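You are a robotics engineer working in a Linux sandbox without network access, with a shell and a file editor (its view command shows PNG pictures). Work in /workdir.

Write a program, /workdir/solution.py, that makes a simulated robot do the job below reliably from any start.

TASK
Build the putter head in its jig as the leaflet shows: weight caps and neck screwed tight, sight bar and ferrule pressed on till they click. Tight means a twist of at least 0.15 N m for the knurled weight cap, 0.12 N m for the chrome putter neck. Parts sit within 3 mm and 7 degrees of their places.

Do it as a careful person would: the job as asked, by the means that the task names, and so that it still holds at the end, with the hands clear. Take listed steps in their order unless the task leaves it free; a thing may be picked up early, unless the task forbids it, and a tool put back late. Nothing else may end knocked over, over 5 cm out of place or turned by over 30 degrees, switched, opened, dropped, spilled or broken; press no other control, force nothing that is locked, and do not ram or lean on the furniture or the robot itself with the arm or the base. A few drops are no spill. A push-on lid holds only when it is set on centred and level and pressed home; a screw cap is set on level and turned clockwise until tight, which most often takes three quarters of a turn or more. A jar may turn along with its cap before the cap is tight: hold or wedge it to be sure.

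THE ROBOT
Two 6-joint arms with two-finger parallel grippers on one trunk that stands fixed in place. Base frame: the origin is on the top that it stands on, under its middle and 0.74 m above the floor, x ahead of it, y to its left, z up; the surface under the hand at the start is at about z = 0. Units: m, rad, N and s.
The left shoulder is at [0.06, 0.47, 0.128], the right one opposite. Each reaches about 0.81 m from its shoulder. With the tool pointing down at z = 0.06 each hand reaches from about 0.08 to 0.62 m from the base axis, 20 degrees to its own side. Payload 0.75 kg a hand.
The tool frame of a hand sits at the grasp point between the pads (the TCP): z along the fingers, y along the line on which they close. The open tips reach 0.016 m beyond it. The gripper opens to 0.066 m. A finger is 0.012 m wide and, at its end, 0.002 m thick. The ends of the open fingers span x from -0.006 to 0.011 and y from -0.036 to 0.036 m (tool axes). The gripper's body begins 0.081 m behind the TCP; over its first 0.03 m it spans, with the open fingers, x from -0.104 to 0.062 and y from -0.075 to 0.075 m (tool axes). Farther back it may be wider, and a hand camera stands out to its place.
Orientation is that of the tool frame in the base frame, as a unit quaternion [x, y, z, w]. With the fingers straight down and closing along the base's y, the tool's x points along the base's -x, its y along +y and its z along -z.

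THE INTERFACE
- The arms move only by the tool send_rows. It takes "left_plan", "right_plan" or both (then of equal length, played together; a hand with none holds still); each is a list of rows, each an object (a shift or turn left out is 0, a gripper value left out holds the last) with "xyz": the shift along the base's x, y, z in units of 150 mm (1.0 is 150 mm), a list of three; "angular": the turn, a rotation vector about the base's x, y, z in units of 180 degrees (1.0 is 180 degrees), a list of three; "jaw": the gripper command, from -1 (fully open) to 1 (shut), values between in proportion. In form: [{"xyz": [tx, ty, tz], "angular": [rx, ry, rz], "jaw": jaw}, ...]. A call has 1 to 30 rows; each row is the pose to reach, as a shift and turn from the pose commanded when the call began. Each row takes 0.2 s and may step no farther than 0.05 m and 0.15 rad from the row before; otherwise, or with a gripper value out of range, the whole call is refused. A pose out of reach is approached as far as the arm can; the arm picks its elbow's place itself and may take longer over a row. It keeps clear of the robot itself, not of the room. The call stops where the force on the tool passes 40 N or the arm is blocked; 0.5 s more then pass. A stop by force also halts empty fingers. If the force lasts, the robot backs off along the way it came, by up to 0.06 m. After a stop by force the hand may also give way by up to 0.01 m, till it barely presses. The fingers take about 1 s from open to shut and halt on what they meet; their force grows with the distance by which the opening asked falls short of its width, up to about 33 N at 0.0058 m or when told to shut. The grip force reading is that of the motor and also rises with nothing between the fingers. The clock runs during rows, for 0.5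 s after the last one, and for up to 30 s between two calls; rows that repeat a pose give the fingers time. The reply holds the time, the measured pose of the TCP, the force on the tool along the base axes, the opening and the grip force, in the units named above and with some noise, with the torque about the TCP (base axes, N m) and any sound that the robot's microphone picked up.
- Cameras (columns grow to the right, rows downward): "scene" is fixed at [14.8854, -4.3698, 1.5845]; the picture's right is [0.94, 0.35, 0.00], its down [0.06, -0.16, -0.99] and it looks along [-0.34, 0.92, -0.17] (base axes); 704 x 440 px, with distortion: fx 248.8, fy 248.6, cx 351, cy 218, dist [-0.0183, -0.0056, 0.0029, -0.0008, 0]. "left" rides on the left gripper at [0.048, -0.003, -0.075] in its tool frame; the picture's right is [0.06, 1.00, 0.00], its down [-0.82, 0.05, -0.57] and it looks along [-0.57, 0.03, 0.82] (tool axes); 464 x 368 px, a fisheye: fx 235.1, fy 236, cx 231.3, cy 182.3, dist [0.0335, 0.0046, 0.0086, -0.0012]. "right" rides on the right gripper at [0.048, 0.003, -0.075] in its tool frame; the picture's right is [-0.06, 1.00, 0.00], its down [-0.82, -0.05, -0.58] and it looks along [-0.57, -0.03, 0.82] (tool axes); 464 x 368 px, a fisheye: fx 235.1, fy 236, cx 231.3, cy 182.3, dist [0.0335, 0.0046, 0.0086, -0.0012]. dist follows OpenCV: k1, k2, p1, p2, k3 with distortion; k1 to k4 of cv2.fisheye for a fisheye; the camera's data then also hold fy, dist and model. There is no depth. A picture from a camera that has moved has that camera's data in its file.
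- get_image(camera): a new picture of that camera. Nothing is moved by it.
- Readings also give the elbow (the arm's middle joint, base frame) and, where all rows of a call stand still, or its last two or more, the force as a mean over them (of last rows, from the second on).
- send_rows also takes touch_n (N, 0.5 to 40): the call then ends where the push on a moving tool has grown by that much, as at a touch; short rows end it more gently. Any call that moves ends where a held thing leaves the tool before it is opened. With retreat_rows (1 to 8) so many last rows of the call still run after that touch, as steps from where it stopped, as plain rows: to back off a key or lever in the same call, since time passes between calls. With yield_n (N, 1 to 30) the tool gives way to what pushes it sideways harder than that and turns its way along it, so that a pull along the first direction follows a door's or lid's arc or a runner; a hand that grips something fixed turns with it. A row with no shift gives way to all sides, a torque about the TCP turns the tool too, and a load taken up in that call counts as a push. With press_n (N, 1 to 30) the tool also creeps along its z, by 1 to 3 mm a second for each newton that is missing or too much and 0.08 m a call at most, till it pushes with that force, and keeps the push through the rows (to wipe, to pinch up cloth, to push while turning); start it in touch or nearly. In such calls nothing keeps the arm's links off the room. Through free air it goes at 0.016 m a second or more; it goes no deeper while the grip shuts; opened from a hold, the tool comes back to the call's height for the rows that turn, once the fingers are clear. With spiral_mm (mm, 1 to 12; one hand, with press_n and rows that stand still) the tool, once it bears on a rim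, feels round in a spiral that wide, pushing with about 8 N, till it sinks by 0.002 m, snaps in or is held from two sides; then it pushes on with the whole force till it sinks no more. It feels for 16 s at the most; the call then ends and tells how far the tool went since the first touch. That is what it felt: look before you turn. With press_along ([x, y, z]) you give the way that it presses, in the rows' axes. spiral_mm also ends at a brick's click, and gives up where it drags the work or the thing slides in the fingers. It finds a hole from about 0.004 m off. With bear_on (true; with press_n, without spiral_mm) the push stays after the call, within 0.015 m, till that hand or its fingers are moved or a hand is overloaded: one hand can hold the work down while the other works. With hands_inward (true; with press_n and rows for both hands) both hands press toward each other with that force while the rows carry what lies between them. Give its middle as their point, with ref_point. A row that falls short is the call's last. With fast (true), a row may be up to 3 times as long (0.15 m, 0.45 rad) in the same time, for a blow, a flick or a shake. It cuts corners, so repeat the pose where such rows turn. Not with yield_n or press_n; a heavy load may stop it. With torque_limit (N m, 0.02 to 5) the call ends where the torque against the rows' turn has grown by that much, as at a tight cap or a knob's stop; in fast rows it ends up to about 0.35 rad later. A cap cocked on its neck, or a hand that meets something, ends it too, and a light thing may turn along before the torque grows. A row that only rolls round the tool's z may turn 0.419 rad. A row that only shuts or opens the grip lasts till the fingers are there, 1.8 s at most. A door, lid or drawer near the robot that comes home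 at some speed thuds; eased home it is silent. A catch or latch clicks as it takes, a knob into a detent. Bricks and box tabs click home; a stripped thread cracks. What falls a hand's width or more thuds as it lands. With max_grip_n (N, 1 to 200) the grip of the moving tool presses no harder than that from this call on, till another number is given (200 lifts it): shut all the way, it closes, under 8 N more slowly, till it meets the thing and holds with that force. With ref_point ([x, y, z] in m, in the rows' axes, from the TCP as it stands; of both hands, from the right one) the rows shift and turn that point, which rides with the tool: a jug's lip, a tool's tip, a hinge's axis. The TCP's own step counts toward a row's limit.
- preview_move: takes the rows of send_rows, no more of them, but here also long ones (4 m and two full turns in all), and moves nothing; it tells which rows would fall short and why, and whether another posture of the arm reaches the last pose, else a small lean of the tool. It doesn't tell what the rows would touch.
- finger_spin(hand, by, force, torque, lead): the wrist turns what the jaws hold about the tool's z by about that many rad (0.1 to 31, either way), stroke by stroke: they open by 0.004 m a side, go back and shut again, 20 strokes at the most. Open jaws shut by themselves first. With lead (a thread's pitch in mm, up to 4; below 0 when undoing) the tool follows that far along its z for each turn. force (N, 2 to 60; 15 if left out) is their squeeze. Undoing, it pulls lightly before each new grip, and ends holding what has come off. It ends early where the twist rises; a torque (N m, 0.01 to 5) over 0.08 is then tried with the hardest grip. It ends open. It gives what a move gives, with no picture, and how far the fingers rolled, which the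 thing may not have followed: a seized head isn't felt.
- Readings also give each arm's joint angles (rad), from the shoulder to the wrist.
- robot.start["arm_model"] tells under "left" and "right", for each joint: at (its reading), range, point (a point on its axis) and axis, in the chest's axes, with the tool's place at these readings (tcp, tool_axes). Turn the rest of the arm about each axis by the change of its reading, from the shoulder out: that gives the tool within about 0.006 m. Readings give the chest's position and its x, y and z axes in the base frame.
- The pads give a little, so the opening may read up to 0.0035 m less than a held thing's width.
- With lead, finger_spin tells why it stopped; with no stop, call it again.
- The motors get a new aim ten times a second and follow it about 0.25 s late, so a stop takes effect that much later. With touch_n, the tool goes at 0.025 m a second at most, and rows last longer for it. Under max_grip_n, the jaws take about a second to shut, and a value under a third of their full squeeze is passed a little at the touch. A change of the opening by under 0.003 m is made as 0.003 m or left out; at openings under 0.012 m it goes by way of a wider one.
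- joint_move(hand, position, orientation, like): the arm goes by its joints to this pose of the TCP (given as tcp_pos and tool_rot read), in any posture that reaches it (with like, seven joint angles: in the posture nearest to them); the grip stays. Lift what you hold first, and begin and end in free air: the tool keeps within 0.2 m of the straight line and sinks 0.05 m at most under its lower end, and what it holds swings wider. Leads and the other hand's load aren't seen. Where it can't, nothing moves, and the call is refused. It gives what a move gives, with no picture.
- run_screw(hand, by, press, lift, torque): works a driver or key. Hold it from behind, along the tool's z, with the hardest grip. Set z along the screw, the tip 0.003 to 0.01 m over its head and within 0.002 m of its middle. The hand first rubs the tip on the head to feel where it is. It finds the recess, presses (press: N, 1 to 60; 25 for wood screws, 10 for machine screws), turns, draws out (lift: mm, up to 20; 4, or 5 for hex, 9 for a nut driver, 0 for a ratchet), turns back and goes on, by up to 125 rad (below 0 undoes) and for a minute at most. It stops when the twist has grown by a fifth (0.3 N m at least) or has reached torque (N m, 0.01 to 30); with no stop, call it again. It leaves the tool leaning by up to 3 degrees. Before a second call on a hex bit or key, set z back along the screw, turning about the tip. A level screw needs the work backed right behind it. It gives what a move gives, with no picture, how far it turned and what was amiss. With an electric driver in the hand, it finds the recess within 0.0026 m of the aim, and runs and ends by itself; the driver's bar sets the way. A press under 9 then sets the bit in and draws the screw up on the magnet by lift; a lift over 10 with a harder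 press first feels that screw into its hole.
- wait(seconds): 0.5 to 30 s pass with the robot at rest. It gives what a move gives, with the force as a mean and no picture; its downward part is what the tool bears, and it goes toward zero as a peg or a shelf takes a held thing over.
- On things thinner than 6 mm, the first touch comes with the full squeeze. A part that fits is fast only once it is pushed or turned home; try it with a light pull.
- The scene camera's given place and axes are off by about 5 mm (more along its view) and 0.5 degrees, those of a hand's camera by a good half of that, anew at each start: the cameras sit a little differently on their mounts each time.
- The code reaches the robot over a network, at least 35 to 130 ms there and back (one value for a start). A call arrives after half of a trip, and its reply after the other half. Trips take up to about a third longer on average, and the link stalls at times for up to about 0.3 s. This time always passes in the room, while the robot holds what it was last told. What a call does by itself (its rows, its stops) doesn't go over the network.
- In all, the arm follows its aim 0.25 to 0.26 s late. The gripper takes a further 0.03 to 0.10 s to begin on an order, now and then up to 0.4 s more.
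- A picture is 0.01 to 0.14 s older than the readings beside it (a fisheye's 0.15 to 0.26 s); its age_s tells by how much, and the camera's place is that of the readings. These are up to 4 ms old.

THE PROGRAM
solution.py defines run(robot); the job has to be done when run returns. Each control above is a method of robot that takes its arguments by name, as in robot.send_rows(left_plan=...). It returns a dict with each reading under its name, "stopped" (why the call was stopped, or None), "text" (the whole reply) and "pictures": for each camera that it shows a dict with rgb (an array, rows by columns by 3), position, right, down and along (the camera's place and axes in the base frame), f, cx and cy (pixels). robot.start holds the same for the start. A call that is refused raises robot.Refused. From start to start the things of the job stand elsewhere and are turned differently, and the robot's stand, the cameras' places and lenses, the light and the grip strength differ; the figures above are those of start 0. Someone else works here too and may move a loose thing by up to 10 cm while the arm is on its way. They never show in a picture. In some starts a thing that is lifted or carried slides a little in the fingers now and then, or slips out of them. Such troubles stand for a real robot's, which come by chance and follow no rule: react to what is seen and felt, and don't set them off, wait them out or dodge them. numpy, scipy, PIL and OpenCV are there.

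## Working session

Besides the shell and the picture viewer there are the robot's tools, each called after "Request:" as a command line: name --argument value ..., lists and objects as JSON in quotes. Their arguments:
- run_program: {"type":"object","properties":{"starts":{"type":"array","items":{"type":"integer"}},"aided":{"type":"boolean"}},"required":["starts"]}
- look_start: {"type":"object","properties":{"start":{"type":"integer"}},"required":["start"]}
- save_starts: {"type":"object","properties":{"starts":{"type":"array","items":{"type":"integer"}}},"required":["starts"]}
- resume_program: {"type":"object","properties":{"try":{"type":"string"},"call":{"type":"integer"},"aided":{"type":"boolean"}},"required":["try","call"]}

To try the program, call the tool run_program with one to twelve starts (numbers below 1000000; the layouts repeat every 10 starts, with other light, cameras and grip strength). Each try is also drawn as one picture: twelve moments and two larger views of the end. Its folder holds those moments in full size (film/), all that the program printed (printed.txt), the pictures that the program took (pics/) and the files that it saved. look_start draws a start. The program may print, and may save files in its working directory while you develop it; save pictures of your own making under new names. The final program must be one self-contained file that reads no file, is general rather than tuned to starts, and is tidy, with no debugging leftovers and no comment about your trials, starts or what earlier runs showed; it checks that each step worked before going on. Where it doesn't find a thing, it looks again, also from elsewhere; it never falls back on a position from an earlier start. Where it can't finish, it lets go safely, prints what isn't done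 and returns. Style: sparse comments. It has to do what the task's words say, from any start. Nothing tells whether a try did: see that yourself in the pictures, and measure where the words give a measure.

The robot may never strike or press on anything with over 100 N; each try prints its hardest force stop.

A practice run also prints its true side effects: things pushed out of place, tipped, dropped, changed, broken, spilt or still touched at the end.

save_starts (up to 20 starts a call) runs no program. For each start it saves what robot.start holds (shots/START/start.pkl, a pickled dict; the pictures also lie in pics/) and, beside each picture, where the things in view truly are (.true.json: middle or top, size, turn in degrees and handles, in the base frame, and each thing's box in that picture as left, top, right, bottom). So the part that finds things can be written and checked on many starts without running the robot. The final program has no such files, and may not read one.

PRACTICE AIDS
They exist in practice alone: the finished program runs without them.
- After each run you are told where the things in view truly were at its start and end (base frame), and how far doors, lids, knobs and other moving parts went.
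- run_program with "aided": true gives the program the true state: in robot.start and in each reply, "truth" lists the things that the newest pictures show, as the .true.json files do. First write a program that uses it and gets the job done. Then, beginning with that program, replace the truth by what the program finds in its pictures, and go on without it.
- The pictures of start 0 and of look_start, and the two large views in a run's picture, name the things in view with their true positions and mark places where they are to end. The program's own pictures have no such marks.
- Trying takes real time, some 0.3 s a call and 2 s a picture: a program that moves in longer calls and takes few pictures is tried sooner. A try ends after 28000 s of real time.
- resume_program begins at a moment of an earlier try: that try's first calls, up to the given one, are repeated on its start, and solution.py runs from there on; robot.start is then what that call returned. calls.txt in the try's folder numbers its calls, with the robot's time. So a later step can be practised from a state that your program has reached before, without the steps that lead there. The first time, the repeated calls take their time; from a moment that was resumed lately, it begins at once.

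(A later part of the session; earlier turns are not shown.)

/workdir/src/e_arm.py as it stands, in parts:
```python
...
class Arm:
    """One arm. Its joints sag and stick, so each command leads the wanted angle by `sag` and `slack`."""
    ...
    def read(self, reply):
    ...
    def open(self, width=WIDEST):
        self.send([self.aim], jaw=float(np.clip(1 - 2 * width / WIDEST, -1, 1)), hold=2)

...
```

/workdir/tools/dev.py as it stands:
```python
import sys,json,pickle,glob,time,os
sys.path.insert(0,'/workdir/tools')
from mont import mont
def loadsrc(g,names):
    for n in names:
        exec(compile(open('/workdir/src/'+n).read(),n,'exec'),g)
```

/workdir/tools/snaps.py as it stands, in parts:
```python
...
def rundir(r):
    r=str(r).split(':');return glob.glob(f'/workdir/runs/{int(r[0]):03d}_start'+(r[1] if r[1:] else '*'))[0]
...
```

View /workdir/view/a.png

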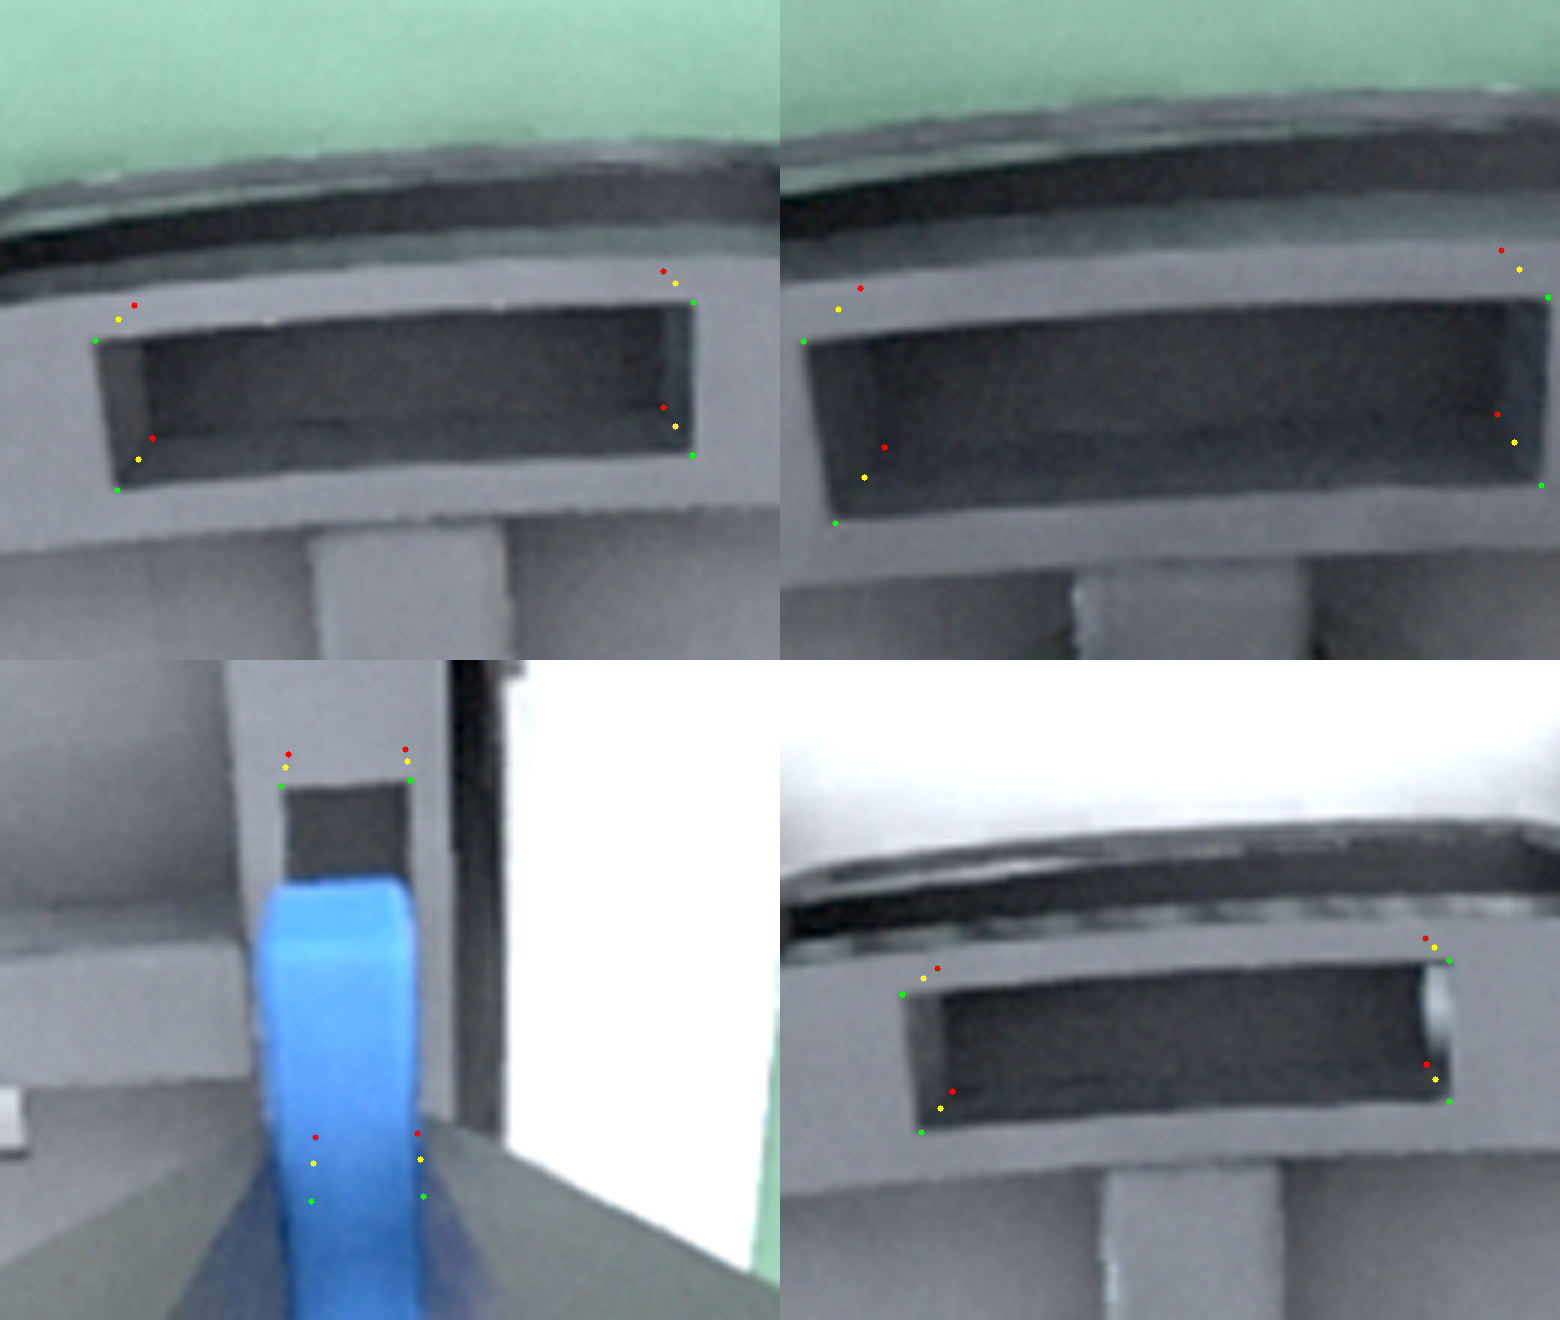

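```bash
cd /workdir && cat runs/010_start3/pics/006_right.json; python3 - <<'E'
import sys;sys.path.insert(0,'tools')
from snaps import *
np.set_printoptions(suppress=True,linewidth=200,precision=1)
L=pickle.load(open(rundir('10:3')+'/log.pkl','rb'));C=L['calls']
print(C[531][2].keys());print(C[531][2]['text'][:900])
a=Arm(None,'right',L['start'])
for n in (531,532,533,534,739,740,741,747,748,749,808,809,810,811,812,813,814):
    a.read(C[n-1][2]) if C[n-1][0]!='get_image' else 0;p=C[n-1][1].get('right_plan',[{}])[-1]
    print(n,C[n-1][0],a.tool.T[:3,3]*1e3,a.q*1e3,a.force,np.array(p.get('xyz',[0]))*150)
print({k for c in C for k in c[2]})
E
```

```text
{"position": [0.2581, 0.0622, 0.143], "right": [0.1257, 0.992, 0.0031], "down": [0.813, -0.1048, 0.5729], "along": [0.5686, -0.0695, -0.8197], "f": 235.1, "cx": 231.3, "cy": 182.3, "fy": 236.0, "dist": [0.0335, 0.0046, 0.0086, -0.0012], "model": "fisheye", "age_s": 0.189}dict_keys(['stopped', 'text', 'time', 'left_tcp_pos', 'left_tool_rot', 'left_ft_force', 'left_mean force', 'left_wrist_torque', 'left_gripper_width', 'left_gripper_force', 'left_joint angles', 'left_elbow', 'right_tcp_pos', 'right_tool_rot', 'right_ft_force', 'right_mean force', 'right_wrist_torque', 'right_gripper_width', 'right_gripper_force', 'right_joint angles', 'right_elbow', 'chest position', 'chest axes', 'head pan, tilt', 'fingers rolled', 'strokes'])
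time: 719.5
left_tcp_pos: [0.3258, 0.5681, 0.1971]
left_tool_rot: [-0.204, 0.979, -0.012, 0.005]
left_ft_force: [0.2, -0.1, -0.5]
left_mean force: [0.16, 0.1, 0.0]
left_wrist_torque: [0.02, 0.04, 0.0]
left_gripper_width: 0.066
left_gripper_force: 0.0
left_joint angles: [-0.374, -0.246, 0.0, 1.941, 0.026, 1.443, 0.035]
left_elbow: [0.046, 0.464, 0.433]
right_tcp_pos: [0.3198, -0.1768, 0.0584]
right_tool_rot: [0.903, 0.429, -0.02, -0.031]
right_ft_force: [-1.0, -1.5, 1.8]
right_mean force: [-1.18, -1.54, 1.48]
right_wrist_torque: [0.04, 0.0, 0.01]
right_gripper_width: 0.0
right_gripper_force: 14.3
right_joint angles: [0.808, 0.251, 0.0, 1.829, 0.084, 1.077, 3.023]
right_elbow: [0.1509, -0.374, 0.4039]
chest position: [-0.0001, -0.0, 0.1281]
chest axes: [[1.0, 0.0, 0.0], [0.0, 1.0, 0.0], [0.0, 0.0, 1.0]]
head pan, tilt: [-0.075, 1.047]
fingers rolled: 2.793
strokes: 2
stopped: the grip shut
531 get_image [ 322.7 -341.   295.3] [ 455.4 -186.5 1552.3    1.7 1795.2  453.9] [ 0.9 -0.3 -0.1] [0]
532 finger_spin [ 319.7 -176.9   58.5] [ 808.   251.3 1828.6   83.6 1076.7 3022.8] [-1.  -1.5  1.8] [0]
533 finger_spin [ 319.6 -177.    58.3] [ 808.   251.5 1828.9   83.6 1076.7 3022.8] [-1.3 -1.8  1.4] [0]
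534 send_rows [ 321.6 -178.6   58.6] [ 803.   251.8 1827.1   79.9 1078.8 3023. ] [-1.1 -1.2  0.9] [0. 0. 0.]
739 send_rows [234.7  52.3  18.9] [1231.8  854.7  923.2   45.2 1405.3 1295. ] [-0.1 -4.  36.8] [-3.3 -0.2 -8.1]
740 send_rows [234.7  50.9  19.2] [1230.9  855.1  921.7   45.1 1413.7 1294.9] [-1.4 -6.1  1. ] [ 2.6 -0.9 -2. ]
741 send_rows [235.   52.5  19.1] [1232.   848.6  934.2   43.9 1392.9 1299. ] [-1.1 -3.8 17.1] [ -3.4  -1.6 -22. ]
747 send_rows [235.   52.9  18.8] [1230.4  858.1  917.3   48.8 1407.8 1297. ] [ -5.2 -17.3  32.2] [-0.3 -1.6 -5.3]
748 send_rows [235.   52.   19.3] [1230.4  858.7  914.7   47.2 1415.  1297. ] [-1.1 -6.6  0.6] [-0.6 -1.3 -5. ]
749 send_rows [235.3  53.3  19.2] [1230.5  860.6  911.2   47.4 1411.9 1297. ] [ -3.2 -10.7  11.8] [ -1.2  -3.5 -19.4]
808 send_rows [ 300.8 -132.2   67. ] [ 934.8  280.8 1750.4   39.6 1081.8 1006.8] [ 0.3 -1.1 30. ] [-2.9 -0.7 -2.4]
809 get_image [ 300.8 -132.2   67. ] [ 934.8  280.8 1750.4   39.6 1081.8 1006.8] [ 0.3 -1.1 30. ] [0]
810 send_rows [ 297.7 -135.2   67.6] [ 936.9  281.2 1747.3   38.  1108.3 1009. ] [ 1.7  0.5 11.9] [0. 0. 0.]
811 send_rows [ 298.2 -134.2   67.1] [ 937.2  281.5 1748.5   38.3 1100.3 1009. ] [ 1.7  0.3 21.8] [0. 0. 0.]
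812 send_rows [ 299.5 -131.9   66.7] [ 938.4  281.4 1750.7   38.  1083.7 1009.2] [ 2.2  0.3 30.5] [0. 0. 0.]
813 send_rows [ 299.4 -129.9   64.9] [ 941.3  284.6 1752.4   38.  1071.9 1011. ] [ 1.7  3.3 27.1] [0. 0. 0.]
814 send_rows [ 290.1 -141.1   66.7] [ 942.1  283.  1748.5   40.  1151.9 1010.9] [-0.6 -1.  -3.3] [ 0.4  4.1 35.6]
{'left_elbow', 'stops so far', 'right_wrist_torque', 'right_elbow', 'right_gripper_width', 'stopped', 'right_gripper_force', 'chest position', 'head pan, tilt', 'taken', 'right_joint angles', "right joints allow a turn about the tool's z of", 'text', 'left_tcp_pos', 'left_gripper_width', "left joints allow a turn about the tool's z of", 'left_mean force', 'stopped in row 3 (right hand)', 'left_joint angles', 'left_ft_force', 'time', 'left_tool_rot', 'right_ft_force', 'strokes', 'fingers rolled', 'stopped in row 2 (right hand)', 'left_wrist_torque', 'right_tool_rot', 'chest axes', 'right_tcp_pos', 'right_mean force', 'left_gripper_force'}
```

```bash
cd /workdir && ls -la . src tools && wc -l src/* tools/*.py && cat src/a_geom.py src/b_models.py
```

```text
.:
total 104
drwxr-xr-x  9 agent agent  4096 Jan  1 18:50 .
drwxr-xr-x 22 root  root   4096 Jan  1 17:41 ..
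drwxr-xr-x  2 agent agent  4096 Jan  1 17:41 pics
drwxr-xr-x 11 agent agent  4096 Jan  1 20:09 runs
drwxr-xr-x 26 agent agent  4096 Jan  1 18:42 shots
-rw-r--r--  1 agent agent 64994 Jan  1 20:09 solution.py
drwxr-xr-x  2 agent agent  4096 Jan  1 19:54 src
drwxr-xr-x  3 agent agent  4096 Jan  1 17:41 start0
drwxr-xr-x  2 agent agent  4096 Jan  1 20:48 tools
drwxr-xr-x  2 agent agent  4096 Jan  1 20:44 view

src:
total 76
drwxr-xr-x 2 agent agent  4096 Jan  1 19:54 .
drwxr-xr-x 9 agent agent  4096 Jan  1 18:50 ..
-rw-r--r-- 1 agent agent  7605 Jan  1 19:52 a_geom.py
-rw-r--r-- 1 agent agent  5436 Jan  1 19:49 b_models.py
-rw-r--r-- 1 agent agent 12749 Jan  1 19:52 c_see.py
-rw-r--r-- 1 agent agent  6439 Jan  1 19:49 d_find.py
-rw-r--r-- 1 agent agent 12424 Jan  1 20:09 e_arm.py
-rw-r--r-- 1 agent agent 11513 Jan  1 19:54 f_cell.py

tools:
total 152
drwxr-xr-x 2 agent agent  4096 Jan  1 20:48 .
drwxr-xr-x 9 agent agent  4096 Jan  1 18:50 ..
-rw-r--r-- 1 agent agent  3861 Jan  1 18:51 ba.py
-rw-r--r-- 1 agent agent  1915 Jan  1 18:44 base0.py
-rw-r--r-- 1 agent agent   427 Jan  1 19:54 build.py
-rw-r--r-- 1 agent agent  8326 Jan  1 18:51 c1.pkl
-rw-r--r-- 1 agent agent   698 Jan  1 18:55 c2.pkl
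-rw-r--r-- 1 agent agent 29776 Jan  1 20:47 c3.pkl
-rw-r--r-- 1 agent agent  1807 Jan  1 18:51 calib1.py
-rw-r--r-- 1 agent agent  3201 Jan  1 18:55 calib2.py
-rw-r--r-- 1 agent agent  5896 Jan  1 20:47 calib3.py
-rw-r--r-- 1 agent agent  1635 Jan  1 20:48 calib4.py
-rw-r--r-- 1 agent agent   292 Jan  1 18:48 crop.py
-rw-r--r-- 1 agent agent  1699 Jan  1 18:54 d_kin_old.py
-rw-r--r-- 1 agent agent   201 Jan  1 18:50 dev.py
-rw-r--r-- 1 agent agent  2223 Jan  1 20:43 devtail.py
-rw-r--r-- 1 agent agent  1091 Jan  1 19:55 fake.py
-rw-r--r-- 1 agent agent  1513 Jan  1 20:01 jlog.py
-rw-r--r-- 1 agent agent   727 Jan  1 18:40 mont.py
-rw-r--r-- 1 agent agent  3989 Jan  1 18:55 pmodels.py
-rw-r--r-- 1 agent agent  2108 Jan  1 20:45 snaps.py
-rw-r--r-- 1 agent agent   219 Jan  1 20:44 stack.py
-rw-r--r-- 1 agent agent  1768 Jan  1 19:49 tfind.py
-rw-r--r-- 1 agent agent  4974 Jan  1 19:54 x1.py
-rw-r--r-- 1 agent agent   852 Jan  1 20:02 x2.py
-rw-r--r-- 1 agent agent  6621 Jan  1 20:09 x3.py
   227 src/a_geom.py
   102 src/b_models.py
   260 src/c_see.py
   115 src/d_find.py
   241 src/e_arm.py
   220 src/f_cell.py
    63 tools/ba.py
    35 tools/base0.py
    10 tools/build.py
    29 tools/calib1.py
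    51 tools/calib2.py
    75 tools/calib3.py
    29 tools/calib4.py
     7 tools/crop.py
    41 tools/d_kin_old.py
     6 tools/dev.py
    67 tools/devtail.py
    17 tools/fake.py
    25 tools/jlog.py
    16 tools/mont.py
    49 tools/pmodels.py
    31 tools/snaps.py
     3 tools/stack.py
    24 tools/tfind.py
   127 tools/x1.py
    23 tools/x2.py
   168 tools/x3.py
  2061 total
"""Builds the putter head in its jig, guided by fitting part models to the cameras' pictures."""
import cv2
import numpy as np
from scipy.ndimage import gaussian_filter1d
from scipy.spatial.transform import Rotation

MM = 1e-3
DEG = np.pi / 180
UP = np.array([0.0, 0.0, 1.0])


# ---------------------------------------------------------------- poses

def rot(vec):
    return Rotation.from_rotvec(vec).as_matrix()


def rotvec(R):
    return Rotation.from_matrix(R).as_rotvec()


def orthogonal(R):
    u, _, v = np.linalg.svd(R)
    return u @ v


def pose(p=(0, 0, 0), R=None):
    T = np.eye(4)
    T[:3, 3] = p
    if R is not None:
        T[:3, :3] = R
    return T


def flat(x, y, z=0.0, yaw=0.0):
    return pose((x, y, z), rot(UP * yaw))


def at_mm(x, y, z=0.0, yaw=0.0):
    return flat(x * MM, y * MM, z * MM, yaw * DEG)


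def inv(T):
    return pose(-T[:3, :3].T @ T[:3, 3], T[:3, :3].T)


def apply(T, P):
    return np.asarray(P) @ T[:3, :3].T + T[:3, 3]


def nudged(T, d):
    """T shifted by d[:3] and turned about its own origin by d[3:], in the parent's axes."""
    return pose(T[:3, 3] + d[:3], rot(d[3:]) @ T[:3, :3])


def gap(A, B):
    """The nudge that takes B to A."""
    return np.r_[A[:3, 3] - B[:3, 3], rotvec(A[:3, :3] @ B[:3, :3].T)]


def raised(T, dz):
    return pose(T[:3, 3] + UP * dz, T[:3, :3])


def yaw_of(T):
    return np.arctan2(T[1, 0] - T[0, 1], T[0, 0] + T[1, 1])


def tilt_of(T):
    return np.arccos(np.clip(T[2, 2], -1, 1))


def wrap(a):
    return (a + np.pi) % (2 * np.pi) - np.pi


def norm(v):
    return np.linalg.norm(v, axis=-1)


def unit(v):
    return v / (norm(v)[..., None] + 1e-12)


# ---------------------------------------------------------------- solids (sizes in mm)

class Prism:
    """A convex solid between two polygons with matching corners."""

    def __init__(self, low, high, colour):
        low, high = np.array(low, float) * MM, np.array(high, float) * MM
        self.colour = colour
        corners = np.vstack([low, high])
        self.centre = (corners.min(0) + corners.max(0)) / 2
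        self.radius = norm(corners - self.centre).max()
        nxt = np.roll(np.arange(len(low)), -1)
        normals = np.vstack([np.cross(low[nxt] - low + high[nxt] - high, high - low)]
                            + [np.cross(p, p[nxt]).sum(0) for p in (low, high)])
        on_face = np.vstack([low, low[0], high[0]])
        normals = unit(normals * np.sign((normals * (on_face - corners.mean(0))).sum(1))[:, None])
        self.normals, self.offsets = normals, (normals * on_face).sum(1)
        self.starts, self.ends = np.vstack([low, high, low]), np.vstack([low[nxt], high[nxt], high])

    def edges(self, eye):
        return self.starts, self.ends

    def distance(self, P):
        return (P @ self.normals.T - self.offsets).max(-1)

    def hit(self, eye, rays):
        rate = rays @ self.normals.T
        rate[np.abs(rate) < 1e-9] = 1e-9
        t = (self.offsets - self.normals @ eye) / rate
        enter = np.where(rate < 0, t, -np.inf)
        face = enter.argmax(1)
        near = enter[np.arange(len(t)), face]
        far = np.where(rate > 0, t, np.inf).min(1)
        return np.where((near < far) & (near > 0), near, np.inf), self.normals[face]


class Cylinder:
    def __init__(self, x, y, r, z0, z1, colour):
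        self.colour = colour
        self.centre = np.array([x, y, (z0 + z1) / 2]) * MM
        self.r, self.half = r * MM, (z1 - z0) / 2 * MM
        self.radius = np.hypot(self.r, self.half)

    def edges(self, eye):
        a = np.linspace(0, 2 * np.pi, 49)
        e = eye - self.centre
        side = np.arccos(min(1.0, self.r / max(np.hypot(e[0], e[1]), 1e-9)))
        a = np.r_[a, np.arctan2(e[1], e[0]) + np.array([side, -side])]
        rim = self.centre + self.r * np.c_[np.cos(a), np.sin(a), 0 * a]
        low, high = rim - UP * self.half, rim + UP * self.half
        return np.vstack([low[:48], high[:48], low[49:]]), np.vstack([low[1:49], high[1:49], high[49:]])

    def distance(self, P):
        e = P - self.centre
        return np.maximum(norm(e[..., :2]) - self.r, np.abs(e[..., 2]) - self.half)

    def hit(self, eye, rays):
        e = eye - self.centre
        a = (rays[:, :2] ** 2).sum(1) + 1e-12
        b = rays[:, :2] @ e[:2]
        disc = b * b - a * (e[:2] @ e[:2] - self.r ** 2)
        root = np.sqrt(np.maximum(disc, 0))
        dz = np.where(np.abs(rays[:, 2]) < 1e-9, 1e-9, rays[:, 2])
        cap_in, cap_out = (-np.sign(dz) * self.half - e[2]) / dz, (np.sign(dz) * self.half - e[2]) / dz
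        wall_in = (-b - root) / a
        near, far = np.maximum(wall_in, cap_in), np.minimum((root - b) / a, cap_out)
        normal = (e + rays * near[:, None]) * [1 / self.r, 1 / self.r, 0]
        normal[cap_in > wall_in] = -np.sign(dz[cap_in > wall_in, None]) * UP
        return np.where((disc > 0) & (near < far) & (near > 0), near, np.inf), normal


def slab(outline, z0, z1, colour, top=None):
    top = outline if top is None else top
    return Prism([(x, y, z0) for x, y in outline], [(x, y, z1) for x, y in top], colour)


def rect(x0, x1, y0, y1):
    return [(x0, y0), (x1, y0), (x1, y1), (x0, y1)]


def box(x0, x1, y0, y1, z0, z1, colour):
    return slab(rect(x0, x1, y0, y1), z0, z1, colour)


def tongue(x0, x1, y0, y1, r0, r1):
    """A rectangle whose two corners at y1 are rounded."""
    a = np.linspace(0, np.pi / 2, 6)
    return ([(x0, y0), (x1, y0)] + [(x1 - r1 + r1 * np.cos(t), y1 - r1 + r1 * np.sin(t)) for t in a]
            + [(x0 + r0 - r0 * np.sin(t), y1 - r0 + r0 * np.cos(t)) for t in a])


def mirrored(outline, sign):
    return [(sign * x, y) for x, y in outline]


class Body:
    """Solids with a pose: in the world, or in the frame of its parent."""

    def __init__(self, name, solids, T=None, parent=None):
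        self.name, self.solids, self.parent = name, solids, parent
        self.T = np.eye(4) if T is None else T

    def world(self):
        return self.T if self.parent is None else self.parent.world() @ self.T

    def place(self, T):
        self.T = T if self.parent is None else inv(self.parent.world()) @ T

    def attach(self, parent):
        T = self.world()
        self.parent = parent
        self.place(T)

    def distance(self, P):
        local = apply(inv(self.world()), P)
        return np.min([s.distance(local) for s in self.solids], axis=0)

    def rides_on(self, other):
        return self is other or (self.parent is not None and self.parent.rides_on(other))


def cast(bodies, eye, rays):
    """Range, colour, upward part of the normal and body index of what each ray meets first."""
    n = len(rays)
    depth = np.where(rays[:, 2] < -1e-3, -eye[2] / np.minimum(rays[:, 2], -1e-3), 9.0)
    colour, facing, owner = np.tile(np.array(TABLE, float), (n, 1)), np.ones(n), np.full(n, -1)
    for k, body in enumerate(bodies):
        if not body.solids:
            continue
        T = body.world()
        e, d = apply(inv(T), eye), rays @ T[:3, :3]
        to = np.array([s.centre for s in body.solids]) - e
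        reach = (to ** 2).sum(1) - np.array([s.radius for s in body.solids]) ** 2
        close = (to @ d.T) > np.where(reach > 0, np.sqrt(np.abs(reach)), -9)[:, None]
        for solid, row in zip(body.solids, close):
            idx = np.flatnonzero(row)
            if len(idx):
                t, normal = solid.hit(e, d[idx])
                won = t < depth[idx]
                idx = idx[won]
                depth[idx], colour[idx], owner[idx] = t[won], solid.colour, k
                facing[idx] = normal[won] @ T[2, :3]
    return depth, colour, facing, owner


# ---------------------------------------------------------------- the kit (mm; +y is the putter's rear)

TABLE, WOOD, STEEL, BASE = (88, 130, 105), (210, 175, 122), (198, 204, 211), (74, 73, 73)
NYLON, WHITE, BLACK, HOLE = (245, 245, 236), (250, 250, 244), (66, 66, 72), (26, 26, 30)
BLUE, ORANGE, RED, DARK_RED = (52, 110, 205), (238, 128, 48), (205, 45, 45), (105, 14, 18)
BRASS, GREY, FINGER, JET = (138, 106, 40), (122, 120, 120), (40, 43, 42), (30, 28, 28)
MIRROR = (-1, -1, -1)
VAGUE = ("leaflet", "knuckle", "palm")

JIG_TOP, BAR_TOP, WING_TOP, PLATE_THICK = 14.0, 20.0, 4.0, 5.0
STUD_X, STUD_Y, STUD_TOP = 39.0, 32.0, 27.0
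PIN_X, PIN_Y, PIN_TOP, NECK_STUD_TOP = 45.0, -34.0, 26.0, 35.0
POCKET_Y, SLOT_Y = -34.6, -45.4
NECK_SHOULDER, NECK_TOP = 42.0, 62.0


def jig_solids():
    solids = [box(-98, 98, -77, 77, 0, 4.7, BASE), box(-80, 80, -75, 75, 4.7, JIG_TOP, STEEL)]
    blocks = [(rect(37, 53, -54.8, -45.2), rect(37, 53, -54.8, -48.5)), (rect(31, 47, 55.2, 64.8), rect(31, 47, 58.5, 64.8))]
    blocks += [(rect(56.2, 65.8, y - 8, y + 8), rect(59.5, 65.8, y - 8, y + 8)) for y in (-30, 25)]
    for s in (1, -1):
        for foot, top in blocks:
            foot, top = mirrored(foot, s), mirrored(top, s)
            solids += [slab(foot, JIG_TOP, 19.8, NYLON), slab(foot, 19.8, 23.8, NYLON, top)]
        solids.append(Cylinder(s * 14.5, 35, 3.7, JIG_TOP, 20.2, NYLON))
    return solids


def frame_solids():
    slot, pocket = (SLOT_Y - 2.3, SLOT_Y + 2.3), (POCKET_Y - 5.5, POCKET_Y + 5.5)
    solids = [box(-33.6, 33.6, slot[1], pocket[0], 0, BAR_TOP, BLACK), box(-33.6, 33.6, pocket[1], -25, 0, BAR_TOP, BLACK),
              box(-33.6, 33.6, -50, slot[1], 0, 2, BLACK), box(-21.5, 21.5, -25, 3, 0, WING_TOP, BLACK),
              box(-6.8, 6.8, -25, 42.8, 0, BAR_TOP - 0.5, BLACK), box(-20.5, 20.5, *pocket, 0, BAR_TOP - 0.3, HOLE)]
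    for s in (1, -1):
        solids += [slab(mirrored(outline, s), 0, BAR_TOP, BLACK) for outline in (
            rect(33.6, 56, -50, -25), rect(29.6, 33.6, -50, slot[0]), rect(20.5, 33.6, *pocket))]
        solids += [slab(mirrored(tongue(21.5, 56, -25, 50, 13.5, 13.5), s), 0, WING_TOP, BLACK),
                   Cylinder(s * STUD_X, STUD_Y, 2.6, WING_TOP, STUD_TOP, GREY),
                   Cylinder(s * PIN_X, PIN_Y, 2.6, BAR_TOP, NECK_STUD_TOP if s > 0 else PIN_TOP, GREY)]
    return solids


def plate_solids():
    solids = [box(-56, 56, -9, 9, 0, PLATE_THICK, WHITE), slab(tongue(-17, 17, 9, 79, 8, 8), 0, PLATE_THICK, WHITE)]
    for s in (1, -1):
        solids += [Cylinder(s * PIN_X, 0, 3.4, 1, PLATE_THICK + 0.05, (110, 100, 85)),
                   box(s * 7 - 1.6, s * 7 + 1.6, 17, 73, PLATE_THICK, 8.4, WHITE)]
    return solids


def ring_solids(colour):
    return [Cylinder(0, 0, 13, 0, 8, colour)]


def cap_solids():
    return [Cylinder(0, 0, 12, 0, 10, MIRROR), Cylinder(0, 0, 12.02, 10, 10.3, GREY)]


def neck_solids():
    return [Cylinder(0, 0, 8.6, 0, 12, MIRROR), Cylinder(0, 0, 7, 12, NECK_SHOULDER - 0.3, MIRROR),
            Cylinder(0, 0, 7.02, NECK_SHOULDER - 0.3, NECK_SHOULDER, GREY),
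            Cylinder(0, 0, 4.2, NECK_SHOULDER, NECK_TOP - 0.3, MIRROR), Cylinder(0, 0, 4.22, NECK_TOP - 0.3, NECK_TOP, GREY)]


def finger_solids(s):
    def section(x0, x1, y0, y1, z):
        return [(x, s * y, z) for x, y in rect(x0, x1, y0, y1)]
    finger = [Prism(section(-2.2, 7.7, 0, 1.7, 16.15), section(-18.8, 17, 4.5, 21.4, -30), FINGER)]
    knuckle = [Prism(section(-27, 16, 4, 28, -30), section(-45, 16, 8, 50, -72), FINGER),
               box(10, 27.5, *sorted((6 * s, 30 * s)), -66, -41, FINGER)]
    return finger, knuckle


class Kit:
    """Everything on the table, each part where the kit holds it."""

    def __init__(self):
        self.jig = Body("jig", jig_solids())
        self.frame = Body("frame", frame_solids())
        self.board = Body("peg board", [box(-115, 115, -87.5, 87.5, 0, 8, WOOD)])
        self.rest = Body("plate rest", [box(-50, 50, -95, 95, 0, 8, WOOD), box(-42.4, 42.4, -84, -66, 8, 16, WOOD)])
        self.leaflet = Body("leaflet", [slab(rect(-210, 210, -97, 97), 0, 265, WHITE, rect(-210, 210, 43, 47))])

        def on_board(name, solids, x, y, yaw=0):
            return Body(name, solids, at_mm(x, y, 8, yaw), self.board)
        self.brass = [on_board("brass ring", ring_solids(BRASS), x, -57.5) for x in (-30, -90)]
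        self.red = [on_board("red ring", ring_solids(DARK_RED), x, -57.5) for x in (90, 30)]
        self.caps = [on_board("weight cap", cap_solids(), x, 2.5) for x in (-90, -30)]
        self.neck = on_board("neck", neck_solids(), 30, 2.5)
        self.ferrule = on_board("ferrule", [Cylinder(0, 0, 7, 0, 15, JET)], 90, 2.5)
        self.damper = on_board("damper", [box(-20, 20, -5, 5, 0, 14, BLUE)], -55, 62.5)
        self.bar = on_board("sight bar", [box(-5, 5, -27, 27, 0, 10, RED), box(-1.2, 1.2, -26, 26, 9, 10.1, WHITE)], 50, 62.5, 90)
        self.insert = Body("face insert", [box(-33, 33, -2, 2, 0, 23, ORANGE)], at_mm(0, -75, 8), self.rest)
        self.plate = Body("crown plate", plate_solids(), at_mm(0, -25, 16), self.rest)
        self.stands = [self.jig, self.frame, self.board, self.rest]
        self.bodies = self.stands + [*self.brass, *self.red, *self.caps, self.neck, self.ferrule, self.damper, self.bar,
                                     self.insert, self.plate]

    def family(self, body):
        return [b for b in self.bodies if b.rides_on(body)]
```

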